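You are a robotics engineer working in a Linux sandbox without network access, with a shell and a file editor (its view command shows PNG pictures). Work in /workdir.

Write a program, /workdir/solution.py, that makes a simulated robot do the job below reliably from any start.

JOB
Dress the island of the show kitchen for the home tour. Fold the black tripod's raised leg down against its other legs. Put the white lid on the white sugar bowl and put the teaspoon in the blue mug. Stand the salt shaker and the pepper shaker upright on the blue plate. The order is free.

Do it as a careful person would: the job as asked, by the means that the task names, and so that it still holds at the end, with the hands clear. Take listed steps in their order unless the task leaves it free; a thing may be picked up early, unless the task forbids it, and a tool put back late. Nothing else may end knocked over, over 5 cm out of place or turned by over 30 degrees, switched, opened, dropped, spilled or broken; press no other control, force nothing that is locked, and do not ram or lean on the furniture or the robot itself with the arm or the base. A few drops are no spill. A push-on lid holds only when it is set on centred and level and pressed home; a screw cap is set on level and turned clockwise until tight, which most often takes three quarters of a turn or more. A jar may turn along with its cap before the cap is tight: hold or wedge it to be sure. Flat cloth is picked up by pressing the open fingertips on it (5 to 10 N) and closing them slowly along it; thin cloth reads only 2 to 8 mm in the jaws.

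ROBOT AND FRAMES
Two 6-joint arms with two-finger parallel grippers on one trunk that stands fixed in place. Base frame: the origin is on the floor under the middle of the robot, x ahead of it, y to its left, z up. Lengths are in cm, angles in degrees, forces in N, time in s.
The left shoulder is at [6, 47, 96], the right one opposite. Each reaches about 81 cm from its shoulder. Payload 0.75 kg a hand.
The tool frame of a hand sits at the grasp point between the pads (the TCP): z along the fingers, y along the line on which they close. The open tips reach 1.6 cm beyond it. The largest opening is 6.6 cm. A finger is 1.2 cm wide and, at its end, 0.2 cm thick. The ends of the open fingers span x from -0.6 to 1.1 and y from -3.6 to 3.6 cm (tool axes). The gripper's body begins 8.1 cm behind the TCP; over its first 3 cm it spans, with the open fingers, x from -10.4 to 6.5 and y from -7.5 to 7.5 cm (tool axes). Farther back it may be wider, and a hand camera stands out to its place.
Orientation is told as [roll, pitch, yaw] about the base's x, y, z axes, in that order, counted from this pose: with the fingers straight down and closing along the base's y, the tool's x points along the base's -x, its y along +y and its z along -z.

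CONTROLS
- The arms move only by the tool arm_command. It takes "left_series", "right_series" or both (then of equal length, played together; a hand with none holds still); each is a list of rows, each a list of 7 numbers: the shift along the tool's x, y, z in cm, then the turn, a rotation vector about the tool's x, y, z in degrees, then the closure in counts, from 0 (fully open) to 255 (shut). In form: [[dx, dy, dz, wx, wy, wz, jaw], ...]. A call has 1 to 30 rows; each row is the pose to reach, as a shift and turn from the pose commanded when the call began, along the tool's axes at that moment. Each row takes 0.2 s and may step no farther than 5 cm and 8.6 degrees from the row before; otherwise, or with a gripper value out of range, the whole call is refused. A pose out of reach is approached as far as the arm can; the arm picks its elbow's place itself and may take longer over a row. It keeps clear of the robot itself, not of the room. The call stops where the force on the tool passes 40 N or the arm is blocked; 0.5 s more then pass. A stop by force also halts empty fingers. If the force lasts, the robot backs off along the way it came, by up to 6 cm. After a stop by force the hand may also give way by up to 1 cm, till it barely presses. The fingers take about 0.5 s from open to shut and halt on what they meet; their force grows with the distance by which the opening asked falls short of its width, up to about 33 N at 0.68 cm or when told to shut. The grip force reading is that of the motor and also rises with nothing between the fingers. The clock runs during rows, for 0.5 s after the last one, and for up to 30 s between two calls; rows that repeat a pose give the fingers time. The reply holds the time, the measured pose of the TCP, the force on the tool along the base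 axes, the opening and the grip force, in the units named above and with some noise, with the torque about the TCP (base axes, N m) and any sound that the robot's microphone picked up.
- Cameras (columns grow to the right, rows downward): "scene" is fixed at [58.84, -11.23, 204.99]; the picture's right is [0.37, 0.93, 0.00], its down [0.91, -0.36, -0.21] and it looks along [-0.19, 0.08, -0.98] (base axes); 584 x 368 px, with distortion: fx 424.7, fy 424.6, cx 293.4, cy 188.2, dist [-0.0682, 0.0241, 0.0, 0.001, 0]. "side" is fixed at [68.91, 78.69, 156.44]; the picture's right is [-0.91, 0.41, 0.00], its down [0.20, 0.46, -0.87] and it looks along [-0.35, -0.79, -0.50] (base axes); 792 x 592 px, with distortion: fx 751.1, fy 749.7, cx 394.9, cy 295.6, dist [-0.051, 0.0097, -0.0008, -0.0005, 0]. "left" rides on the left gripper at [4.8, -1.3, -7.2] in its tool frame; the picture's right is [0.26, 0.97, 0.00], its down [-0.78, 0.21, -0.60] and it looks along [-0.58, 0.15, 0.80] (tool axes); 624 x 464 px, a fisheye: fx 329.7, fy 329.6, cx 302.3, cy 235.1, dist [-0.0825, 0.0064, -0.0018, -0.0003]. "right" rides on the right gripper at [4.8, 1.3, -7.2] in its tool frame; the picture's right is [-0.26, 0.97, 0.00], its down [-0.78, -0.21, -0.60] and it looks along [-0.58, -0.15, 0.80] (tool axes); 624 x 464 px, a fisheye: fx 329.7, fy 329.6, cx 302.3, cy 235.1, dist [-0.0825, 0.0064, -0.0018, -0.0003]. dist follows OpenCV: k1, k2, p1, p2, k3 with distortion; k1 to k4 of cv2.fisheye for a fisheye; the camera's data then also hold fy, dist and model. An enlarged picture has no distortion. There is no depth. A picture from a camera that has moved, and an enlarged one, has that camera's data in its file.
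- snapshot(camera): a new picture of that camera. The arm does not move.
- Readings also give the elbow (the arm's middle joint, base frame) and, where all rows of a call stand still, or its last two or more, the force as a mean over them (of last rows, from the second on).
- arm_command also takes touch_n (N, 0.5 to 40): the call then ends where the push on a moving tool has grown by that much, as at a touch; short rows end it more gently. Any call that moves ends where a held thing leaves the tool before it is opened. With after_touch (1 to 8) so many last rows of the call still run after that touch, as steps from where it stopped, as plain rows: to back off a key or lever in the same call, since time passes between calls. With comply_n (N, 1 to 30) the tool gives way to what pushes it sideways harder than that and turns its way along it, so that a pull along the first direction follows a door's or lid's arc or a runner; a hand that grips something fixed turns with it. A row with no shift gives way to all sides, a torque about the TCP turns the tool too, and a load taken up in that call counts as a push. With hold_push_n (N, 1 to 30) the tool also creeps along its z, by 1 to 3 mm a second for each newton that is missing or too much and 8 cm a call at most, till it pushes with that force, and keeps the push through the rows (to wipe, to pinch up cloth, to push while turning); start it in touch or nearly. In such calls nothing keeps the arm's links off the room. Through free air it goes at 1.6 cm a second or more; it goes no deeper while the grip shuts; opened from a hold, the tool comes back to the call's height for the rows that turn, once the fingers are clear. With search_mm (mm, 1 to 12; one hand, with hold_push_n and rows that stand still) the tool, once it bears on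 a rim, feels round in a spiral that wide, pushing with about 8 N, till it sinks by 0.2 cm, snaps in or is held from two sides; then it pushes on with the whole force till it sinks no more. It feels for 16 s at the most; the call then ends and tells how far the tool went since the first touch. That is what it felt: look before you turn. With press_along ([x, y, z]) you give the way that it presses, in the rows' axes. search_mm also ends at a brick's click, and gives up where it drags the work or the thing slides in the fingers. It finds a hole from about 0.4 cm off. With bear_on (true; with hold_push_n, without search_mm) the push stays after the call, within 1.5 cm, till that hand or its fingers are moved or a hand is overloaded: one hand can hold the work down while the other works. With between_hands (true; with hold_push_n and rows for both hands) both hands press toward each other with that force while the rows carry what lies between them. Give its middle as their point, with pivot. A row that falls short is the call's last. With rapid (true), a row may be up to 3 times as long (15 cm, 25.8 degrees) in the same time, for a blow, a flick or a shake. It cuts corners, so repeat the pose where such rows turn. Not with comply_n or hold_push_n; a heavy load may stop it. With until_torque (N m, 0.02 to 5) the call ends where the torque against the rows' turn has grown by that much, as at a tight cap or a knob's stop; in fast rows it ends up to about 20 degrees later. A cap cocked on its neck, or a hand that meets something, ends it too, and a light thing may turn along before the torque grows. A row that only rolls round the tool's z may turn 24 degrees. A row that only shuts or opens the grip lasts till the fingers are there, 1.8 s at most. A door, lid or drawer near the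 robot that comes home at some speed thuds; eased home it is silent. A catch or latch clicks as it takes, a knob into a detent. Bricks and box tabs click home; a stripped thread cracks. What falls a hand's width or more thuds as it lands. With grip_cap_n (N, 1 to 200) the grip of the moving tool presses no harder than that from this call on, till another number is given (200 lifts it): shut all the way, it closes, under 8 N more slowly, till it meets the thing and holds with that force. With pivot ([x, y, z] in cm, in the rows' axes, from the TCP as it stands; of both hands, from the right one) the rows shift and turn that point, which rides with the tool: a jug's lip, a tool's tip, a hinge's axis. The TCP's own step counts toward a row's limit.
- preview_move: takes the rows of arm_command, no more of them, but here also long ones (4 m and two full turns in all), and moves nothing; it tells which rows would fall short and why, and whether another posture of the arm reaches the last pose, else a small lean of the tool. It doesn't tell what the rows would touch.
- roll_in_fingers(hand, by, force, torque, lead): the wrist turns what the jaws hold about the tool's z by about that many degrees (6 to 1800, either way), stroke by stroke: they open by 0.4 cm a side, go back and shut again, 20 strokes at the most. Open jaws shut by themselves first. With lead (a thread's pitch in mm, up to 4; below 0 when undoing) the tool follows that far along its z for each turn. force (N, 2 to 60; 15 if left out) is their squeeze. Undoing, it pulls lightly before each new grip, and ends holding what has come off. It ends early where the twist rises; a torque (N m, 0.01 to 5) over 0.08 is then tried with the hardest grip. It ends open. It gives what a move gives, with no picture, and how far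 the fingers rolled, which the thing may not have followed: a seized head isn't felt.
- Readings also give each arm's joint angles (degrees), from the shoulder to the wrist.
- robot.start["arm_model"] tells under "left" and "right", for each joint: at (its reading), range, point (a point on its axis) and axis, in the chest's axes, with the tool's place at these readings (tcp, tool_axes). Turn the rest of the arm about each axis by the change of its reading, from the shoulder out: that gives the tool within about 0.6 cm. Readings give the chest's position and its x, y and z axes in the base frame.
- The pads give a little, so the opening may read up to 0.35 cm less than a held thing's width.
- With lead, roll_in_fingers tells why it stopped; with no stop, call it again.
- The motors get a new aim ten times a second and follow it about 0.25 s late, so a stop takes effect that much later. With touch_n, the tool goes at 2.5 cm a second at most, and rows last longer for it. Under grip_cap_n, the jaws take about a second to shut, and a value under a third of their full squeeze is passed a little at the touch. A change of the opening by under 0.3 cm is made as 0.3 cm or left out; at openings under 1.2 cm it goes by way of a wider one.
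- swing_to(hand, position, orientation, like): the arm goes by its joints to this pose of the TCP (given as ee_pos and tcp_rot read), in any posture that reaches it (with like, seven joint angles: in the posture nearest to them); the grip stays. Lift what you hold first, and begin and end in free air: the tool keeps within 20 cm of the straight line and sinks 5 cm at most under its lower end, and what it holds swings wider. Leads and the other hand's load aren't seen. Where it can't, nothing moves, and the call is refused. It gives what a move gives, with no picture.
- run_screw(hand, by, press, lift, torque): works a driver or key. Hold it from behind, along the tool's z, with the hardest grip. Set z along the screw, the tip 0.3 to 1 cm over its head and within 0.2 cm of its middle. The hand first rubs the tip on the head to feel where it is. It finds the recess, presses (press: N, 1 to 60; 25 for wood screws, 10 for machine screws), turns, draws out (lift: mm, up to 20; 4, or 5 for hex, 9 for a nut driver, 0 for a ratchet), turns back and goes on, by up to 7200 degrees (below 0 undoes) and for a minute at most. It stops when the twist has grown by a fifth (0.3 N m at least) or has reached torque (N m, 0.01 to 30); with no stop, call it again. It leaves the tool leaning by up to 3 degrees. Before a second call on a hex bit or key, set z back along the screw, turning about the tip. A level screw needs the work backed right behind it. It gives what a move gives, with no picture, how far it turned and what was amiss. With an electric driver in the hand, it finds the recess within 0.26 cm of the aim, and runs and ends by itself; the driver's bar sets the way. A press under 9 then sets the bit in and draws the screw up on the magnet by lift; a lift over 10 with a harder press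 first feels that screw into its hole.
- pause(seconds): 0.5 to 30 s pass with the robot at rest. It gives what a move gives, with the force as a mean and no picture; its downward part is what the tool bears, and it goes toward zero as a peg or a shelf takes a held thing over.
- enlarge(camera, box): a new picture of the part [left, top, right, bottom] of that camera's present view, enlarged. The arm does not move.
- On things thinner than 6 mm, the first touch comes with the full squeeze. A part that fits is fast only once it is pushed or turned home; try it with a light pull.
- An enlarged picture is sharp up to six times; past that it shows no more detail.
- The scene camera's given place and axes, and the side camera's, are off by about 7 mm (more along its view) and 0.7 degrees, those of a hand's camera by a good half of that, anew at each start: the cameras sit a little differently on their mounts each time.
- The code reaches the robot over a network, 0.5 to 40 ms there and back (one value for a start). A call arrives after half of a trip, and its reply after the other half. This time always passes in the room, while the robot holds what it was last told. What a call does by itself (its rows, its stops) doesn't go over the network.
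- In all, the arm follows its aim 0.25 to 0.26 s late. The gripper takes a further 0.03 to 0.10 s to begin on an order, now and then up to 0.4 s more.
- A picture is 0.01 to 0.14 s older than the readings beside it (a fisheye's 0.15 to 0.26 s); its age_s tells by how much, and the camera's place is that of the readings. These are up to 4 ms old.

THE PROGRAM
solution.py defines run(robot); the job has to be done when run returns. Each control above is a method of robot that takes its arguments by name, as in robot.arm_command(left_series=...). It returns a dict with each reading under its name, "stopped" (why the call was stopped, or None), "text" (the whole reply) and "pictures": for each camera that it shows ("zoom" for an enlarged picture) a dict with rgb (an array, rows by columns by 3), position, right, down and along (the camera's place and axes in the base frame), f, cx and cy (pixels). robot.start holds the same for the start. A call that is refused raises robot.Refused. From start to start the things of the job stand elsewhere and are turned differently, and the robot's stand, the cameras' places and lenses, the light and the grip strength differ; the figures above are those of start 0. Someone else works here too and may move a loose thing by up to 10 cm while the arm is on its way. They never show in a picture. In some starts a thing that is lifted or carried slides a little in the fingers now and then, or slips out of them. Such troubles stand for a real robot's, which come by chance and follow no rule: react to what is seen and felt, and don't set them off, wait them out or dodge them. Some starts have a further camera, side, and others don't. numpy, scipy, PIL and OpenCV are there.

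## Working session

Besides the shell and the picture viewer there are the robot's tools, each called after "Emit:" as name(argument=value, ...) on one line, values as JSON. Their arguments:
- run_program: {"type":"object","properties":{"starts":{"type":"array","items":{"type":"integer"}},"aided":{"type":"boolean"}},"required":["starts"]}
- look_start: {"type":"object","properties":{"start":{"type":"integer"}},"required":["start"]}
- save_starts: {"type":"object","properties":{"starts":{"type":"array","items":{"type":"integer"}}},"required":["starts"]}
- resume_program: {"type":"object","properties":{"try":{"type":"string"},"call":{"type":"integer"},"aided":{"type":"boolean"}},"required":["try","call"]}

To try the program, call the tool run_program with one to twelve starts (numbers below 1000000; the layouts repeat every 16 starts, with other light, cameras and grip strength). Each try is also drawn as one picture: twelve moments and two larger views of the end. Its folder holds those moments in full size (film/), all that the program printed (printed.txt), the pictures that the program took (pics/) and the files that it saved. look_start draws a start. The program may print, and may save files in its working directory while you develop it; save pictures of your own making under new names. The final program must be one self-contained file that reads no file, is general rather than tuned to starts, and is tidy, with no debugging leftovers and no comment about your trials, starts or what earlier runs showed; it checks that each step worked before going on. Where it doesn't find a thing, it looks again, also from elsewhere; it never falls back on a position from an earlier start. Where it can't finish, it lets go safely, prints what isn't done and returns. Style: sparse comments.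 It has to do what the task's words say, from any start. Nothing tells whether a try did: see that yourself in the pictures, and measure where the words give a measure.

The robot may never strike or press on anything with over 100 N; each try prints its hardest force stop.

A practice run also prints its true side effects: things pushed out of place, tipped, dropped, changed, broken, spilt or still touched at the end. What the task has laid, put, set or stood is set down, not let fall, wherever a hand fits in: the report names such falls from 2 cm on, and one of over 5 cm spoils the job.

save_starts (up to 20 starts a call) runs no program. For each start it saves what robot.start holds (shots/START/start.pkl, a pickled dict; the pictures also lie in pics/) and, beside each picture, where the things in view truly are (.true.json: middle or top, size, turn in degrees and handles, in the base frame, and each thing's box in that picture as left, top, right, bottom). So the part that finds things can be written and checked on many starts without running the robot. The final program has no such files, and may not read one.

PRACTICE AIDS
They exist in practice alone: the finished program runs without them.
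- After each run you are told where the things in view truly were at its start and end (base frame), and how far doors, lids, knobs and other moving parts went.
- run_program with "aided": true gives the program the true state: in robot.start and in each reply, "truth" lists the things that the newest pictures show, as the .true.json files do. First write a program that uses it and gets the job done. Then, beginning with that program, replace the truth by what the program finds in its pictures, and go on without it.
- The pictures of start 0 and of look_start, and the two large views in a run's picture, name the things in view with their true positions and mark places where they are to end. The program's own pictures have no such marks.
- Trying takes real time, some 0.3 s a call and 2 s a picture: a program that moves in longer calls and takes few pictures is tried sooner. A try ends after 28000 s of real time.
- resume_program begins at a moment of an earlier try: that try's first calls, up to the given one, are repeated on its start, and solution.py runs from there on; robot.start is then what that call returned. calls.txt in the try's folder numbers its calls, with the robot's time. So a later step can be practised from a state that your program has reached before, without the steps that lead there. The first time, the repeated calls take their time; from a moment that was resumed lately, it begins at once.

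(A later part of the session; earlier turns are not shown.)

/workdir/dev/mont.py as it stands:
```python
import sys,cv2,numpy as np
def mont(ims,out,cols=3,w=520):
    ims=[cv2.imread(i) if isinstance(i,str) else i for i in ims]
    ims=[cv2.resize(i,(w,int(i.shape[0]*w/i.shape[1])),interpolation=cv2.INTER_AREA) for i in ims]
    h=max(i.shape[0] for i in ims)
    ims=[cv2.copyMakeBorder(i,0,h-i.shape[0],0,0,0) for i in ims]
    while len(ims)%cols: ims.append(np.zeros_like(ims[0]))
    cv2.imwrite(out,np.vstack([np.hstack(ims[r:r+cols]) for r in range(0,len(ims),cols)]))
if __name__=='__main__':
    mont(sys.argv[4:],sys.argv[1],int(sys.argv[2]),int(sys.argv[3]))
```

```bash
cd /workdir; grep -v "follow . [0-9]* at .* 11[0-9]\.[0-9]* *\] err" runs/012_start5/log.txt | cut -c1-230 | head -230
```

```text
 194/ 221 CALIBRATED [8, 8] [np.float64(0.28), np.float64(0.3)]
 224/ 221 SURVEY #1 {'tripod': [39.97, -10.31], 'opening': 45, 'lid': [39.93, -25.26], 'bowl': [64.55, -24.89], 'covered': False, 'mug': [44.12, -45.34], 'spoon': [33.1, -43.45], 'plate': [62.21, 18.26], 'shakers': [[36.01, 4.49, 
 225/ 221 FOLD right
 234/ 244    jaw 0 -> 0.0 26.2
 247/ 261    follow r 56 at [ 37.84 -13.48 106.2 ] err [0.16 0.03 0.11] q [ 34  29  53  32 109  70] F [9 6 4] gap 0.0
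 248/ 261   search #2 TRIPOD [-0.06  0.05 -0.28] score 0.84 pts 460 at [ 39.92 -10.25  91.5 ]
 250/ 265    follow r 5 at [ 36.29 -12.78 103.53] err [-0.02 -0.09  0.04] q [ 36  26  62  31 103  69] F [21 14  6] gap 0.0
 256/ 271    follow r 24 at [ 32.91 -12.09  97.57] err [ 0.07 -0.07  0.27] q [39 23 79 31 89 65] F [4 1 6] gap 0.0
 257/ 272    follow r 5 at [ 32.88 -11.99  97.18] err [ 0.03 -0.06  0.38] q [39 23 80 32 89 64] F [ 6  1 10] gap 0.0
 259/ 275    follow r 6 at [ 33.99 -12.89 100.74] err [-0.06 -0.08 -0.19] q [37 23 73 31 96 66] F [-3  0 -9] gap 0.0
 260/ 276    follow r 3 at [ 34.   -13.09 103.77] err [ 0.01 -0.2  -0.24] q [ 37  22  68  32 101  69] F [-2 -1 -9] gap 0.0
 302/ 289 SURVEY #3 {'tripod': [39.98, -10.38], 'opening': 1, 'lid': [39.93, -25.26], 'bowl': [64.55, -24.89], 'covered': False, 'mug': [44.12, -45.34], 'spoon': [33.09, -43.46], 'plate': [62.2, 18.26], 'shakers': [[36.01, 4.49, 9
 302/ 289 PLAN lid bowl ('right', np.float64(0.8), 45)
 313/ 312    jaw 4.6 -> 4.6 0.0
 321/ 324    follow r 52 at [ 36.52 -23.37  98.88] err [-0.08 -0.04 -0.  ] q [ 58   5 109 -44  73 105] F [1 2 6] gap 4.6
 323/ 324   search #4 LID [0.03 0.04] score 0.97 pts 631 at [ 39.96 -25.22  91.5 ]
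 324/ 326    follow r 6 at [ 38.84 -24.58  96.24] err [-0.11  0.05  0.05] q [ 54   7 111 -46  67 107] F [1 3 6] gap 4.6
 326/ 326   search #5 LID [-0.03  0.03] score 0.95 pts 765 at [ 39.94 -25.2   91.5 ]
 328/ 329    follow r 5 at [ 39.63 -24.94  95.33] err [-0.04  0.1  -0.01] q [ 53   8 112 -48  65 107] F [1 4 7] gap 4.6
 329/ 331    jaw 2.2 -> 2.2 0.1
 331/ 333    jaw 0 -> 1.82 33.0
 333/ 335    follow r 5 at [ 39.58 -24.99  96.82] err [-0.07  0.06 -0.18] q [ 53   7 110 -46  67 105] F [ 0  0 -9] gap 1.82
 335/ 335   search #6 LID [-0.03 -0.01  0.47] score 0.93 pts 645 at [ 39.83 -25.11  93.15]
 335/ 335   in_hand shift [-0.02 -0.03 -0.04] turn [ 0.44 -0.13  0.34] score 0.94 world [ 39.82 -25.14  93.16] z [ 0. -0.  1.] gap 1.82
 335/ 335 DELIVER [ 64.55 -24.89  97.3 ] 0.9 22
 342/ 341    follow r 22 at [ 64.25 -24.9  102.79] err [-0.01 -0.09 -0.17] q [ 29  33  58 -32  59  53] F [4 4 6] gap 1.82
 344/ 341   search #7 LID [-0.    0.06  0.14] score 0.81 pts 663 at [ 64.56 -25.01  99.26]
 344/ 341   in_hand shift [-0.   -0.01  0.08] turn [ 0.65 -0.07  0.52] score 0.82 world [ 64.58 -25.04  99.24] z [-0.  0.  1.] gap 1.82
 346/ 341   search #8 BOWL [0.09 0.05] score 0.98 pts 186 at [ 64.64 -24.84  91.5 ]
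 348/ 344    follow r 1 at [ 64.28 -24.77 102.8 ] err [-0.02 -0.03 -0.2 ] q [ 29  33  58 -31  58  52] F [-21 -11  -6] gap 1.82
 350/ 345    follow r 3 at [ 64.38 -24.87 102.45] err [ 0.08 -0.13  0.24] q [ 29  33  59 -32  57  53] F [24 14  4] gap 1.82
 351/ 346    follow r 1 at [ 64.27 -24.66 102.24] err [-0.03  0.07  0.03] q [ 29  33  60 -32  57  53] F [23 13  2] gap 1.82
 352/ 347    follow r 1 at [ 64.35 -24.64 102.27] err [0.05 0.1  0.06] q [ 29  33  60 -32  57  54] F [1 1 3] gap 1.82
 354/ 349    follow r 1 at [ 64.27 -24.77 102.08] err [-0.03 -0.03 -0.13] q [ 29  33  60 -32  57  53] F [-16  -9  -5] gap 1.82
 355/ 350    follow r 1 at [ 64.22 -24.72 102.17] err [-0.08  0.02 -0.03] q [ 29  33  60 -32  57  53] F [-20 -13  -6] gap 1.82
 357/ 350   search #9 LID [-0.01 -0.03 -0.03] score 0.81 pts 660 at [ 64.53 -24.83  98.46]
 357/ 350   in_hand shift [-0.01  0.01 -0.03] turn [ 0.11 -0.09 -0.13] score 0.81 world [ 64.54 -24.83  98.46] z [0. 0. 1.] gap 1.82
 360/ 352    follow r 1 at [ 64.33 -24.62 102.01] err [ 0.02  0.12 -0.07] q [ 29  33  60 -32  57  54] F [5 3 6] gap 1.82
 361/ 353    follow r 1 at [ 64.2  -24.83 101.96] err [-0.11 -0.09 -0.12] q [ 29  33  60 -32  57  53] F [21 13  2] gap 1.82
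 362/ 354    follow r 1 at [ 64.39 -24.71 102.24] err [0.08 0.04 0.16] q [ 29  33  60 -32  57  53] F [-21 -11  -4] gap 1.82
 363/ 355    follow r 1 at [ 64.37 -24.69 102.06] err [ 0.06  0.06 -0.03] q [ 29  33  60 -32  56  53] F [5 3 5] gap 1.82
 364/ 356    follow r 1 at [ 64.31 -24.74 102.1 ] err [-0.    0.01  0.01] q [ 29  33  60 -32  57  53] F [ 2  1 -8] gap 1.82
 368/ 359    follow r 7 at [ 64.28 -24.72 101.08] err [-0.03  0.02  0.2 ] q [ 29  33  62 -33  55  55] F [-2 -1  4] gap 1.82
 370/ 359   search #10 LID [-0.04  0.01  0.33] score 0.67 pts 647 at [ 64.64 -24.82  97.42]
 370/ 359   in_hand shift [-0.05 -0.02  0.01] turn [-0.03  0.31  0.36] score 0.67 world [ 64.64 -24.83  97.42] z [ 0.   -0.01  1.  ] gap 1.82
 373/ 362    jaw 2.3 -> 2.36 0.0
 373/ 363    jaw 3.6 -> 3.65 0.2
 375/ 366    follow r 8 at [ 60.87 -23.85 104.7 ] err [0.04 0.06 0.1 ] q [ 32  27  65 -34  59  56] F [21 12  4] gap 3.65
 414/ 380 SURVEY #11 {'tripod': [39.96, -10.37], 'opening': 2, 'lid': None, 'bowl': [64.62, -24.91], 'covered': False, 'mug': [44.12, -45.34], 'spoon': [33.09, -43.46], 'plate': [62.2, 18.26], 'shakers': [[36.01, 4.49, 91.5], [42.
 415/ 380 PLAN teaspoon mug ('right', np.float64(4.0), 46)
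 423/ 400    jaw 3.2 -> 3.23 0.1
 431/ 411    follow r 50 at [ 33.85 -36.21  96.85] err [-0.09 -0.04  0.07] q [ 39  12 105 -27 100 140] F [2 2 6] gap 3.23
 433/ 411   search #12 SPOON [-0.02 -0.15 -0.35] score 0.48 pts 190 at [ 33.07 -43.6   91.5 ]
 436/ 414    follow r 6 at [ 33.65 -39.03  94.26] err [0.01 0.   0.12] q [ 36  11 111 -28  93 141] F [ 8  7 -1] gap 3.23
 437/ 414   search #13 SPOON [-0.06 -0.36 -0.02] score 0.46 pts 221 at [ 33.02 -43.96  91.5 ]
 439/ 417    follow r 6 at [ 33.49 -40.17  93.3 ] err [ 0.02  0.07 -0.01] q [ 35  11 114 -29  91 141] F [12  9 -2] gap 3.23
 440/ 418    jaw 1.15 -> 1.14 0.0
 450/ 430    jaw 0 -> 0.68 10.6
 452/ 432    follow r 5 at [ 33.49 -40.35  95.22] err [ 0.07 -0.02  0.09] q [ 34   8 113 -29  93 139] F [-1 -1 -9] gap 0.68
 454/ 432   search #14 SPOON [ 0.26 -0.17  2.77] score 0.38 pts 126 at [ 33.12 -43.63  93.17]
 454/ 432   in_hand shift [ 0.25 -0.07 -0.09] turn [-0.6   3.    2.29] score 0.36 world [ 33.02 -43.67  93.12] z [-0.05 -0.05  1.  ] gap 0.68
 454/ 432 TROUBLE in plan_delivery no safe way found to set the teaspoon down
 456/ 434    jaw 2.68 -> 2.7 0.0
 458/ 436    follow r 5 at [ 33.76 -38.22  97.35] err [-0.01  0.03 -0.06] q [ 37   9 107 -28  98 139] F [-10 -10  -2] gap 2.7
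 459/ 437    follow r 5 at [ 33.68 -38.3  104.2 ] err [-0.08 -0.08 -0.04] q [ 37   4 100 -29 109 132] F [ 0 -2 -8] gap 2.7
 493/ 445 SURVEY #15 {'tripod': [39.97, -10.37], 'opening': 2, 'lid': None, 'bowl': [64.62, -24.91], 'covered': False, 'mug': [44.12, -45.34], 'spoon': [33.01, -43.49], 'plate': [62.21, 18.26], 'shakers': [[36.01, 4.49, 91.5], [42
 494/ 445 PLAN teaspoon mug ('right', np.float64(4.0), 46)
 502/ 466    jaw 3.2 -> 3.19 0.0
 511/ 478    follow r 50 at [ 33.9  -36.24  96.77] err [-0.04 -0.03 -0.01] q [ 39  12 104 -26 100 140] F [3 2 8] gap 3.19
 513/ 478   search #16 SPOON [ 0.03 -0.11 -0.48] score 0.42 pts 187 at [ 33.03 -43.6   91.5 ]
 516/ 481    follow r 6 at [ 33.63 -38.99  94.18] err [-0.03  0.04  0.04] q [ 36  11 111 -27  93 141] F [11 10  0] gap 3.19
 517/ 481   search #17 SPOON [ 0.01 -0.04 -0.53] score 0.48 pts 227 at [ 33.05 -43.63  91.5 ]
 519/ 483    follow r 5 at [ 33.59 -39.95  93.29] err [-0.   -0.02 -0.02] q [ 35  11 113 -28  91 142] F [2 3 5] gap 3.19
 520/ 485    jaw 1.15 -> 1.1 0.2
 531/ 497    jaw 0 -> 0.68 13.1
 533/ 499    follow r 5 at [ 33.61 -40.02  94.91] err [ 0.06  0.01 -0.05] q [ 35  10 112 -28  94 140] F [-2 -1 -9] gap 0.68
 535/ 499   search #18 SPOON [-0.03 -0.53  1.75] score 0.43 pts 99 at [ 33.15 -43.23  93.53]
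 535/ 499   in_hand shift [ 0.09 -0.05 -0.33] turn [ 3.66  4.81 -2.4 ] score 0.44 world [ 32.96 -43.21  93.14] z [ 0.06 -0.09  0.99] gap 0.68
 535/ 499 TROUBLE in plan_delivery no safe way found to set the teaspoon down
 537/ 501    jaw 2.68 -> 2.7 0.1
 538/ 503    follow r 5 at [ 33.92 -37.95  97.01] err [ 0.01 -0.08 -0.06] q [ 37  11 106 -27 100 139] F [-11  -9  -3] gap 2.7
 540/ 505    follow r 5 at [ 33.98 -37.87 104.22] err [0.06 0.07 0.  ] q [ 37   6  98 -29 111 132] F [ -1  -2 -10] gap 2.7
 576/ 513 SURVEY #19 {'tripod': [39.98, -10.38], 'opening': 1, 'lid': None, 'bowl': [64.62, -24.91], 'covered': False, 'mug': [44.12, -45.34], 'spoon': [33.21, -43.44], 'plate': [62.2, 18.26], 'shakers': [[36.01, 4.49, 91.5], [42.
 577/ 513 PLAN teaspoon mug ('right', np.float64(4.0), 46)
 585/ 534    jaw 3.2 -> 3.19 0.0
 594/ 545    follow r 50 at [ 34.16 -36.08  96.91] err [-0.01  0.08  0.13] q [ 39  12 103 -26 100 140] F [3 2 6] gap 3.19
 596/ 545   search #20 SPOON [-0.06 -0.17  0.09] score 0.46 pts 188 at [ 33.15 -43.61  91.5 ]
 598/ 548    follow r 6 at [ 33.74 -39.15  94.24] err [-0.   -0.11  0.1 ] q [ 36  11 111 -28  93 141] F [11 10 -2] gap 3.19
 599/ 549    follow r 1 at [ 33.61 -39.07  94.09] err [-0.14 -0.03 -0.05] q [ 36  11 111 -28  93 141] F [-9 -6  1] gap 3.19
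 600/ 550    follow r 1 at [ 33.74 -39.07  94.14] err [-0.   -0.03  0.  ] q [ 36  11 111 -28  93 141] F [-10  -8  -1] gap 3.19
 601/ 550   search #21 SPOON [-0.05 -0.16 -0.79] score 0.49 pts 224 at [ 33.1  -43.77  91.5 ]
 603/ 553    follow r 5 at [ 33.66 -39.99  93.25] err [ 0.03  0.07 -0.05] q [ 35  12 113 -28  91 142] F [2 2 6] gap 3.19
 605/ 555    jaw 1.15 -> 1.18 1.0
 616/ 566    jaw 0 -> 0.68 15.2
 618/ 568    follow r 5 at [ 33.64 -40.2   94.92] err [ 0.01 -0.04 -0.05] q [ 34  10 112 -28  94 140] F [ -2   0 -10] gap 0.68
 620/ 568   search #22 SPOON [-0.4  -0.54 -8.01] score 0.52 pts 96 at [ 33.1  -43.78  94.36]
 620/ 568   in_hand shift [-0.41 -0.1  -0.34] turn [-0.11 -7.42  1.2 ] score 0.50 world [ 32.95 -43.9   94.2 ] z [0.   0.13 0.99] gap 0.68
 620/ 568 DELIVER [ 44.12 -46.14  99.4 ] 3.0 44
 635/ 579   search #23 SPOON [ 0.57 -0.56  2.82] score 0.54 pts 121 at [ 43.97 -46.37 110.53]
 635/ 579   in_hand shift [ 0.59 -0.01 -0.41] turn [ 1.39  3.92 -1.63] score 0.57 world [ 43.96 -46.16 110.5 ] z [ 0.04 -0.96 -0.27] gap 0.68
 637/ 579   search #24 MUG [0.01 0.02] score 0.86 pts 542 at [ 44.13 -45.32  91.5 ]
 641/ 586    follow r 11 at [ 44.25 -47.92 103.3 ] err [0.02 0.07 0.05] q [-27  15  93  56 100  59] F [ 3 -2  7] gap 0.65
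 642/ 587    follow r 1 at [ 44.23 -47.98 103.21] err [-0.    0.02 -0.04] q [-27  15  93  56 100  59] F [2 1 5] gap 0.65
 645/ 587   search #25 SPOON [-0.04 -0.28 -4.71] score 0.38 pts 129 at [ 44.11 -46.58 100.59]
 645/ 587   in_hand shift [-0.13  0.14 -0.48] turn [-0.19 -6.95 -2.  ] score 0.44 world [ 44.31 -46.91 100.58] z [ 0.02 -1.   -0.09] gap 0.65
 648/ 590    follow r 4 at [ 43.88 -47.59 102.91] err [-0.21 -0.08 -0.07] q [-28  17  95  60 102  58] F [2 0 3] gap 0.65
 650/ 591    follow r 1 at [ 44.04 -47.57 102.68] err [-0.06 -0.05 -0.3 ] q [-28  17  96  60 102  58] F [ 5 -2  5] gap 0.65
 651/ 593    follow r 2 at [ 44.13 -47.58 103.  ] err [ 0.04 -0.07  0.03] q [-28  17  95  61 102  58] F [-1  0 -9] gap 0.65
 653/ 594    follow r 1 at [ 44.07 -47.54 103.03] err [-0.03 -0.02  0.06] q [-28  17  95  61 102  58] F [ 2 -2  4] gap 0.65
 654/ 595    follow r 1 at [ 44.05 -47.46 103.02] err [-0.04  0.06  0.05] q [-27  17  95  61 102  58] F [10 -6 -2] gap 0.65
 656/ 597    follow r 7 at [ 44.07 -47.46 101.75] err [-0.03  0.05 -0.03] q [-27  18  97  60 101  56] F [ 1 -1  5] gap 0.65
 658/ 597   search #26 SPOON [-0.4  -0.33 -8.71] score 0.47 pts 126 at [ 44.06 -46.92  98.98]
 658/ 597   in_hand shift [-0.32  0.06 -0.39] turn [-1.97 -7.17  0.97] score 0.41 world [ 44.14 -46.87  99.08] z [-0.03 -1.   -0.08] gap 0.65
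 661/ 600    follow r 4 at [ 44.11 -47.14 103.24] err [ 0.04 -0.09  0.08] q [-28  20  95  65 106  56] F [-14   8  -2] gap 0.65
 663/ 601    follow r 1 at [ 44.07 -47.05 103.18] err [-0.    0.    0.01] q [-28  20  96  66 106  56] F [ 3 -3  5] gap 0.65
 665/ 601   search #27 SPOON [0.5  0.41 3.  ] score 0.41 pts 146 at [ 44.14 -45.44 100.98]
 665/ 601   in_hand shift [ 0.4  -0.08  0.53] turn [ 1.06  1.2  -0.49] score 0.45 world [ 44.07 -45.43 100.86] z [ 0.02 -0.97 -0.23] gap 0.65
 668/ 604    follow r 3 at [ 44.16 -47.58 102.79] err [ 0.04  0.11 -0.07] q [-28  20  95  64 105  56] F [-1  0 -7] gap 0.65
 670/ 605    follow r 1 at [ 44.14 -47.73 102.93] err [ 0.02 -0.05  0.07] q [-29  20  95  64 105  56] F [15 -7 -2] gap 0.65
 671/ 606    follow r 1 at [ 44.09 -47.68 102.88] err [-0.03  0.    0.02] q [-28  20  96  65 105  56] F [ 3 -2  4] gap 0.65
 673/ 609    follow r 7 at [ 44.16 -47.7  101.71] err [ 0.04 -0.01  0.05] q [-28  21  96  64 104  54] F [ 3 -2  5] gap 0.65
 676/ 609   search #28 SPOON [-0.18 -0.3  -6.41] score 0.45 pts 146 at [ 44.16 -46.75  99.21]
 676/ 609   in_hand shift [-0.3   0.05 -0.26] turn [ 0.12 -9.76 -1.97] score 0.40 world [ 44.27 -46.89  99.05] z [ 0.02 -1.   -0.04] gap 0.65
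 679/ 612    follow r 5 at [ 44.1  -47.46 103.05] err [ 0.02 -0.09 -0.03] q [-29  23  98  71 109  55] F [4 0 4] gap 0.65
 680/ 613    follow r 1 at [ 44.05 -47.38 103.08] err [-0.03 -0.01 -0.01] q [-29  23  98  71 109  56] F [-10   5   0] gap 0.65
 682/ 613   search #29 SPOON [-0.02 -0.34 -9.28] score 0.40 pts 152 at [ 44.07 -46.9  100.59]
 682/ 613   in_hand shift [-0.09  0.03 -0.35] turn [  0.76 -13.09  -1.72] score 0.40 world [ 44.16 -47.1  100.52] z [ 0.03 -1.    0.02] gap 0.65
 686/ 616    follow r 5 at [ 44.06 -47.34 103.63] err [ 0.02 -0.38  0.7 ] q [-30  26 101  81 113  53] F [ 5 -8 14] gap 0.65
 687/ 618    follow r 3 at [ 44.07 -47.35 103.63] err [ 0.03 -0.39  0.7 ] q [-30  26 101  81 113  53] F [  2 -11  19] gap 0.65
 689/ 619    follow r 3 at [ 44.07 -47.34 103.61] err [ 0.02 -0.38  0.68] q [-30  26 101  81 113  53] F [  5 -15  24] gap 0.65
 691/ 621    follow r 3 at [ 44.06 -47.33 103.6 ] err [ 0.02 -0.37  0.67] q [-30  26 102  81 113  53] F [  7 -19  27] gap 0.65
 692/ 622 TROUBLE in command the right arm stopped: stopped in row 4 (right hand): the force on the tool passed its limit at 40 N (the readings are from after the stop); the commanded pose is now the measured one
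 693/ 623    jaw 2.65 -> 2.66 0.1
 695/ 625    follow r 5 at [ 43.94 -49.91 103.65] err [0.07 0.43 0.25] q [-33  28  98  79 117  54] F [-11  12   7] gap 2.66
 735/ 636 SURVEY #30 {'tripod': [39.98, -10.38], 'opening': 1, 'lid': None, 'bowl': [64.62, -24.91], 'covered': False, 'mug': [44.05, -45.37], 'spoon': None, 'plate': [62.21, 18.26], 'shakers': [[36.01, 4.49, 91.5], [42.17, 33.31,
 738/ 636 PLAN shaker plate ('left', np.float64(0.4), 54)
 749/ 663    jaw 6.6 -> 6.61 0.1
 762/ 680    follow l 75 at [31.81  3.55 99.65] err [-0.22  0.12 -0.01] q [ -78   29   77   54   83 -103] F [ 1 -4  6] gap 6.61
 764/ 680   search #31 SHAKER [0.01 0.06] score 0.62 pts 362 at [36.02  4.56 91.5 ]
 766/ 683    follow l 6 at [34.92  4.3  97.4 ] err [-0.1   0.01 -0.02] q [ -74   30   79   56   78 -104] F [ 1 -4  6] gap 6.61
 768/ 683   search #32 SHAKER [-0.02  0.  ] score 0.59 pts 520 at [36.    4.56 91.5 ]
 769/ 685    follow l 5 at [35.92  4.56 96.61] err [-0.02  0.01 -0.11] q [ -73   31   79   56   77 -104] F [-1 -4  5] gap 6.61
 770/ 687    jaw 4.1 -> 4.1 0.1
 772/ 689    jaw 0 -> 3.72 33.1
 774/ 691    follow l 5 at [35.82  4.82 97.97] err [-0.16  0.24 -0.27] q [ -73   30   78   55   79 -102] F [  0   1 -10] gap 3.72
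 776/ 691   search #33 SHAKER [-0.33  0.24  0.8 ] score 0.52 pts 498 at [36.12  4.91 93.16]
 776/ 691   in_hand shift [-0.34  0.01  0.24] turn [2.91 0.76 1.94] score 0.54 world [36.11  4.94 93.17] z [ 0.02 -0.    1.  ] gap 3.72
 776/ 691 DELIVER [64.72 19.71 92.1 ] 0.3 25
 784/ 698    follow l 25 at [64.17 19.52 99.14] err [-0.15 -0.04 -0.36] q [-37  41  57  53  59 -74] F [-9  5  0] gap 2.93
 786/ 698   search #34 SHAKER [ 0.59 -0.8  -3.8 ] score 0.41 pts 468 at [63.85 19.45 94.37]
 786/ 698   in_hand shift [ 0.61  0.02 -0.8 ] turn [-0.17 -4.57 -0.15] score 0.43 world [63.89 19.48 94.35] z [-0.07 -0.03  1.  ] gap 2.93
 787/ 698   search #35 PLATE [0.69 0.6 ] score 0.04 pts 708 at [62.89 18.86 91.5 ]
 787/ 698 TROUBLE in confirm the plate is not where it was
 789/ 701    jaw 4.93 -> 4.9 0.0
 790/ 702    follow l 5 at [ 62.03  18.79 101.47] err [0.16 0.05 0.57] q [-39  37  60  53  60 -75] F [ 21 -16   1] gap 4.9
 791/ 704    follow l 2 at [ 62.03  18.74 104.21] err [-0.   -0.05  0.08] q [-39  36  56  51  63 -71] F [ 2 -2 -7] gap 4.9
 830/ 720 SURVEY #36 {'tripod': [39.98, -10.38], 'opening': 1, 'lid': None, 'bowl': [64.62, -24.91], 'covered': False, 'mug': [44.03, -45.41], 'spoon': None, 'plate': [74.33, 23.58], 'shakers': [[63.36, 19.0, 91.5], [42.17, 33.31,
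 832/ 720 PLAN shaker plate ('left', np.float64(4.2), 61)
 844/ 740    jaw 6.6 -> 6.61 0.1
 856/ 757    follow l 74 at [59.   17.96 98.95] err [-0.02  0.12 -0.18] q [-43  32  77  67  54 -91] F [ 3 -3  5] gap 6.61
 858/ 757   search #37 SHAKER [-0.03  0.08] score 0.60 pts 376 at [63.33 19.09 91.5 ]
 860/ 760    follow l 6 at [62.13 19.02 97.03] err [-0.08  0.23 -0.26] q [-40  37  72  67  51 -90] F [-17  12   0] gap 6.61
 861/ 761    follow l 2 at [62.2  18.8  97.13] err [-0.01  0.01 -0.16] q [-40  37  72  67  51 -90] F [-10   8   1] gap 6.61
 862/ 762    follow l 1 at [62.16 18.7  97.87] err [-0.04 -0.09  0.58] q [-40  36  72  67  51 -90] F [ 5 -3 -7] gap 6.61
 863/ 764    follow l 3 at [62.22 18.73 97.56] err [ 0.01 -0.06  0.27] q [-40  36  72  67  51 -90] F [-7  6  1] gap 6.61
 864/ 765    follow l 1 at [62.28 18.77 97.25] err [ 0.08 -0.02 -0.04] q [-40  37  72  68  51 -90] F [-4  5  1] gap 6.61
 866/ 765   search #38 SHAKER [-0.02  0.02] score 0.50 pts 531 at [63.31 19.11 91.5 ]
 868/ 768    follow l 5 at [63.14 19.12 96.66] err [-0.06  0.04 -0.05] q [-39  38  71  67  50 -89] F [-17  13   0] gap 6.61
 869/ 769    jaw 4.1 -> 4.1 0.1
 871/ 771    jaw 0 -> 3.69 32.7
 873/ 773    follow l 5 at [63.23 19.05 98.24] err [-0.04  0.04 -0.23] q [-39  37  68  64  51 -86] F [  0   1 -10] gap 3.69
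 875/ 773   search #39 SHAKER [ 0.02 -0.08  5.24] score 0.57 pts 557 at [62.76 19.01 93.17]
 875/ 773   in_hand shift [ 0.03 -0.01 -0.06] turn [-0.44  5.87 -0.04] score 0.57 world [62.72 19.   93.16] z [0.11 0.03 0.99] gap 3.69
 875/ 773 DELIVER [76.84 25.03 92.1 ] 5.3 14
 892/ 788    follow l 14 at [76.75 25.1  99.4 ] err [-0.03  0.15 -0.41] q [-22  50  46  48  28 -53] F [ 5 -3  5] gap 3.69
 894/ 788   search #40 SHAKER [  0.01   0.12 -11.99] score 0.62 pts 528 at [77.83 25.17 94.19]
 894/ 788   in_hand shift [-0.   -0.01  0.08] turn [ -0.45 -10.12  -1.07] score 0.67 world [77.65 25.09 94.21] z [-0.17  0.01  0.99] gap 3.69
 896/ 788   search #41 PLATE [ 0.03 -0.05] score 0.95 pts 676 at [74.36 23.53 91.5 ]
 896/ 788 TROUBLE in line the left arm cannot move straight there
 897/ 791    jaw 5.69 -> 5.66 0.0
 906/ 802    follow l 5 at [ 74.04  25.02 101.04] err [ 0.05 -0.09  0.57] q [-23  43  57  55  26 -61] F [ 25 -12  -2] gap 5.66
 908/ 804    follow l 4 at [ 74.01  25.05 105.87] err [-0.03  0.04  0.28] q [-23  41  51  44  31 -49] F [-2  1 -8] gap 5.66
 954/ 827 SURVEY #42 {'tripod': [39.98, -10.38], 'opening': 1, 'lid': None, 'bowl': [64.62, -24.91], 'covered': False, 'mug': [44.03, -45.42], 'spoon': None, 'plate': [74.31, 23.55], 'shakers': [[77.44, 24.98, 92.1], [42.17, 33.31
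 954/ 827 PLAN shaker plate ('left', np.float64(0.7), 54)
 963/ 848    jaw 6.6 -> 6.57 0.2
 971/ 859    follow l 49 at [39.94 29.82 99.34] err [-0.17  0.06 -0.31] q [ -50   14  100   49   91 -120] F [ 2 -3  6] gap 6.57
 973/ 859   search #43 SHAKER [-0.02 -0.05] score 0.59 pts 368 at [42.15 33.26 91.5 ]
 975/ 862    follow l 6 at [41.55 32.3  97.35] err [-0.08 -0.07 -0.07] q [ -46   15  104   51   85 -121] F [ 2 -3  4] gap 6.57
 977/ 862   search #44 SHAKER [ 0.07 -0.02] score 0.60 pts 515 at [42.22 33.24 91.5 ]
 979/ 865    follow l 5 at [42.14 33.16 96.7 ] err [-0.05 -0.03 -0.02] q [ -45   15  105   52   84 -121] F [ 2 -4  5] gap 6.57
 981/ 867    jaw 4.1 -> 4.07 0.0
 983/ 869    jaw 0 -> 3.69 32.7
 985/ 871    follow l 5 at [42.17 33.16 98.4 ] err [ 0.02 -0.05  0.06] q [ -45   13  104   52   85 -119] F [ -1   1 -11] gap 3.69
 988/ 871   search #45 SHAKER [ 0.08  0.09 -5.3 ] score 0.45 pts 520 at [42.47 33.5  93.23]
 988/ 871   in_hand shift [ 0.05 -0.    0.11] turn [ 0.93 -5.2   0.47] score 0.45 world [42.49 33.51 93.23] z [-0.05 -0.06  1.  ] gap 3.69
 988/ 871 DELIVER [71.8 25.  92.1] 0.4 24
1001/ 883    follow l 24 at [71.76 25.04 99.74] err [-0.01  0.   -0.15] q [-20  42  52   7  39  -8] F [ 6 -3  6] gap 3.61
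1003/ 883   search #46 SHAKER [0.43 0.67 1.74] score 0.71 pts 475 at [71.88 25.   93.8 ]
1003/ 883   in_hand shift [0.44 0.   0.65] turn [1.   1.5  1.62] score 0.73 world [71.89 25.07 93.8 ] z [ 0.02 -0.02  1.  ] gap 3.61
1004/ 883   search #47 PLATE [ 0.08 -0.01] score 0.95 pts 647 at [74.39 23.54 91.5 ]
1009/ 889    follow l 3 at [ 71.69  25.02 100.1 ] err [ 0.07 -0.05 -0.53] q [-20  41  53  10  37 -12] F [11 -4 -2] gap 3.61
1010/ 890    follow l 3 at [ 71.56  25.06 100.28] err [-0.06 -0.01 -0.35] q [-20  40  53  10  38 -12] F [ -2   0 -11] gap 3.61
1013/ 893    follow l 2 at [ 71.49  25.13 100.43] err [-0.13  0.06 -0.2 ] q [-20  40  54  10  37 -12] F [ 7 -3 -1] gap 3.61
1014/ 894    follow l 3 at [71.63 25.08 99.38] err [0.01 0.01 0.15] q [-20  40  55  10  35 -13] F [-5  2  2] gap 3.61
1015/ 895    follow l 1 at [71.61 25.1  99.3 ] err [-0.01  0.03  0.07] q [-20  40  55  11  35 -13] F [0 0 4] gap 3.61
1016/ 897    follow l 1 at [71.6  25.1  99.15] err [-0.02  0.03 -0.08] q [-20  40  55  11  35 -13] F [ 6 -3  5] gap 3.61
1017/ 898    follow l 1 at [71.63 25.1  99.17] err [ 0.01  0.02 -0.06] q [-20  41  55  10  35 -12] F [-26   9  -7] gap 3.61
1019/ 899    follow l 1 at [71.65 25.16 99.21] err [ 0.03  0.08 -0.02] q [-20  41  55  10  35 -12] F [13 -5 -4] gap 3.61
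1021/ 899   search #48 SHAKER [-0.07  0.04  2.49] score 0.63 pts 477 at [71.75 25.13 93.31]
1021/ 899   in_hand shift [-0.01 -0.    0.01] turn [0.75 1.23 0.63] score 0.60 world [71.81 25.12 93.29] z [ 0.02 -0.01  1.  ] gap 3.61
1023/ 901    follow l 2 at [71.71 25.06 99.17] err [ 0.12 -0.01  0.06] q [-20  40  57  13  33 -15] F [ 30 -10   1] gap 3.61
1024/ 903    follow l 1 at [71.56 25.08 99.17] err [-0.03  0.01  0.06] q [-20  40  57  13  32 -16] F [ 30 -12   0] gap 3.61
1025/ 904    follow l 1 at [71.58 25.03 99.22] err [-0.01 -0.04  0.11] q [-20  40  57  13  32 -16] F [-3  0  2] gap 3.61
1027/ 905    follow l 1 at [71.62 25.16 99.22] err [0.03 0.08 0.1 ] q [-20  40  57  14  32 -16] F [-23  10  -4] gap 3.61
1028/ 906    follow l 1 at [71.54 25.12 99.07] err [-0.05  0.05 -0.05] q [-20  40  57  13  33 -16] F [-27   9  -5] gap 3.61
1030/ 908    follow l 7 at [71.56 25.05 97.8 ] err [-0.03 -0.02 -0.12] q [-20  41  59  14  31 -16] F [ 6 -3  5] gap 3.61
1032/ 908   search #49 SHAKER [-0.03  0.05 -0.05] score 0.61 pts 471 at [71.88 24.96 91.87]
1032/ 908   in_hand shift [-0.03  0.03  0.06] turn [-0.81  0.01 -0.76] score 0.62 world [71.89 24.98 91.87] z [ 0.01 -0.    1.  ] gap 3.61
1035/ 911    jaw 4.2 -> 4.22 0.1
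1036/ 913    jaw 5.6 -> 5.62 0.1
1039/ 915    follow l 8 at [ 67.72  25.83 101.31] err [0.01 0.06 0.43] q [-21  30  70  15  29 -19] F [24 -9  2] gap 5.62
1040/ 917    follow l 2 at [ 67.78  25.77 104.5 ] err [ 0.06 -0.06  0.31] q [-21  29  66  13  34 -16] F [-3  2 -8] gap 5.62
1085/ 932 SURVEY #50 {'tripod': [39.96, -10.37], 'opening': 2, 'lid': None, 'bowl': [64.62, -24.91], 'covered': False, 'mug': [44.03, -45.41], 'spoon': None, 'plate': [74.31, 23.54], 'shakers': [[71.45, 24.92, 92.1], [77.44, 24.98
1085/ 932 END
```

View /workdir/runs/012_start5/film.png

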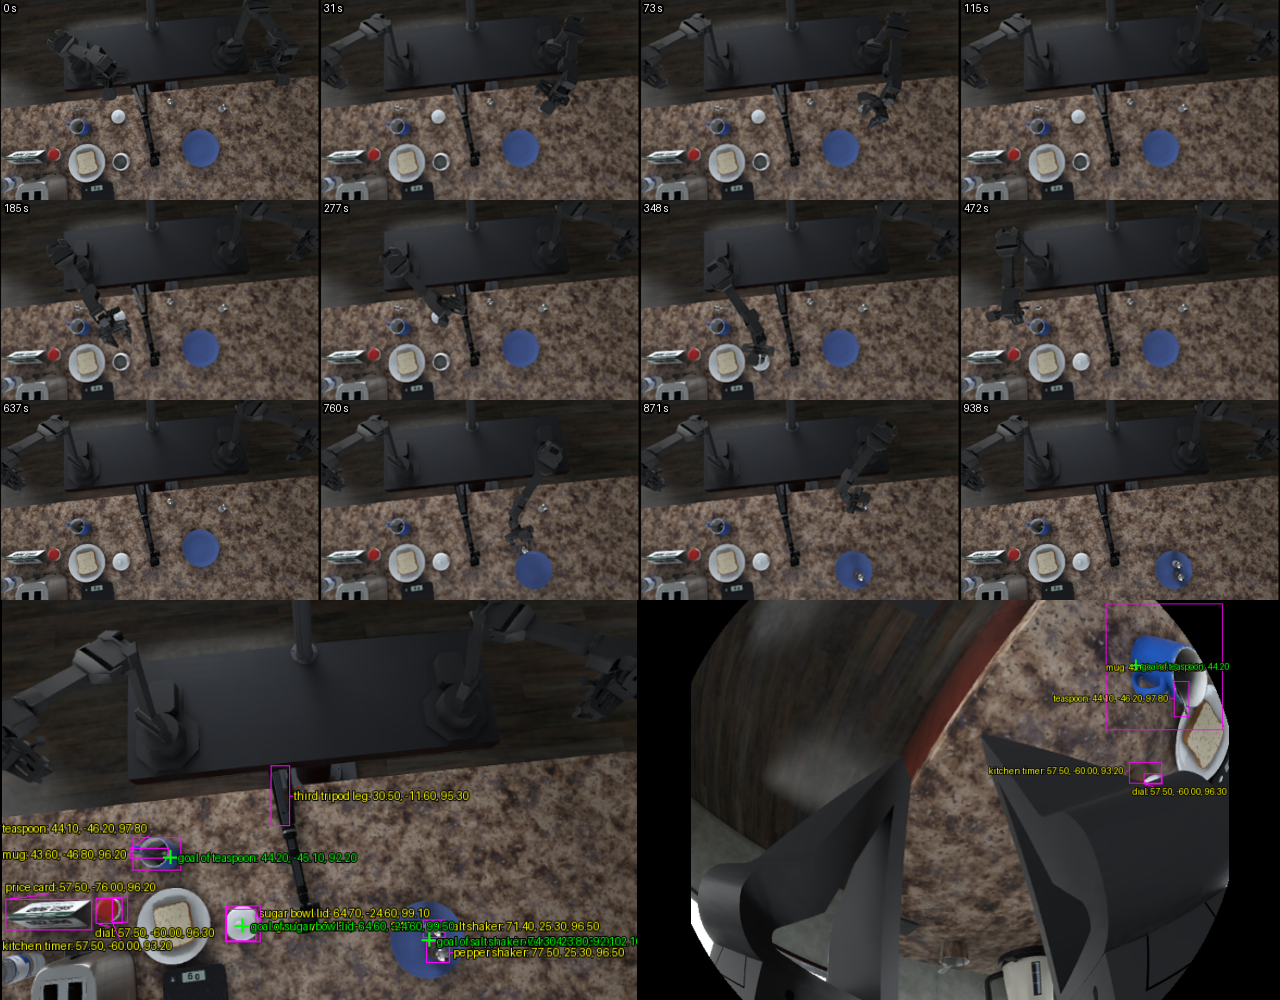

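```bash
cd /workdir/runs/012_start5 && python ../../dev/mont.py ../../dev/m.png 4 480 v{31,32,33,34,35,39,40,41,45,46,48,49}.jpg; python ../../dev/mont.py ../../dev/m2.png 4 480 v{02,04,06,07,08,10,12,13,14,22,23,24,25,26,28,29}.jpg
```

```text
(no output)
```

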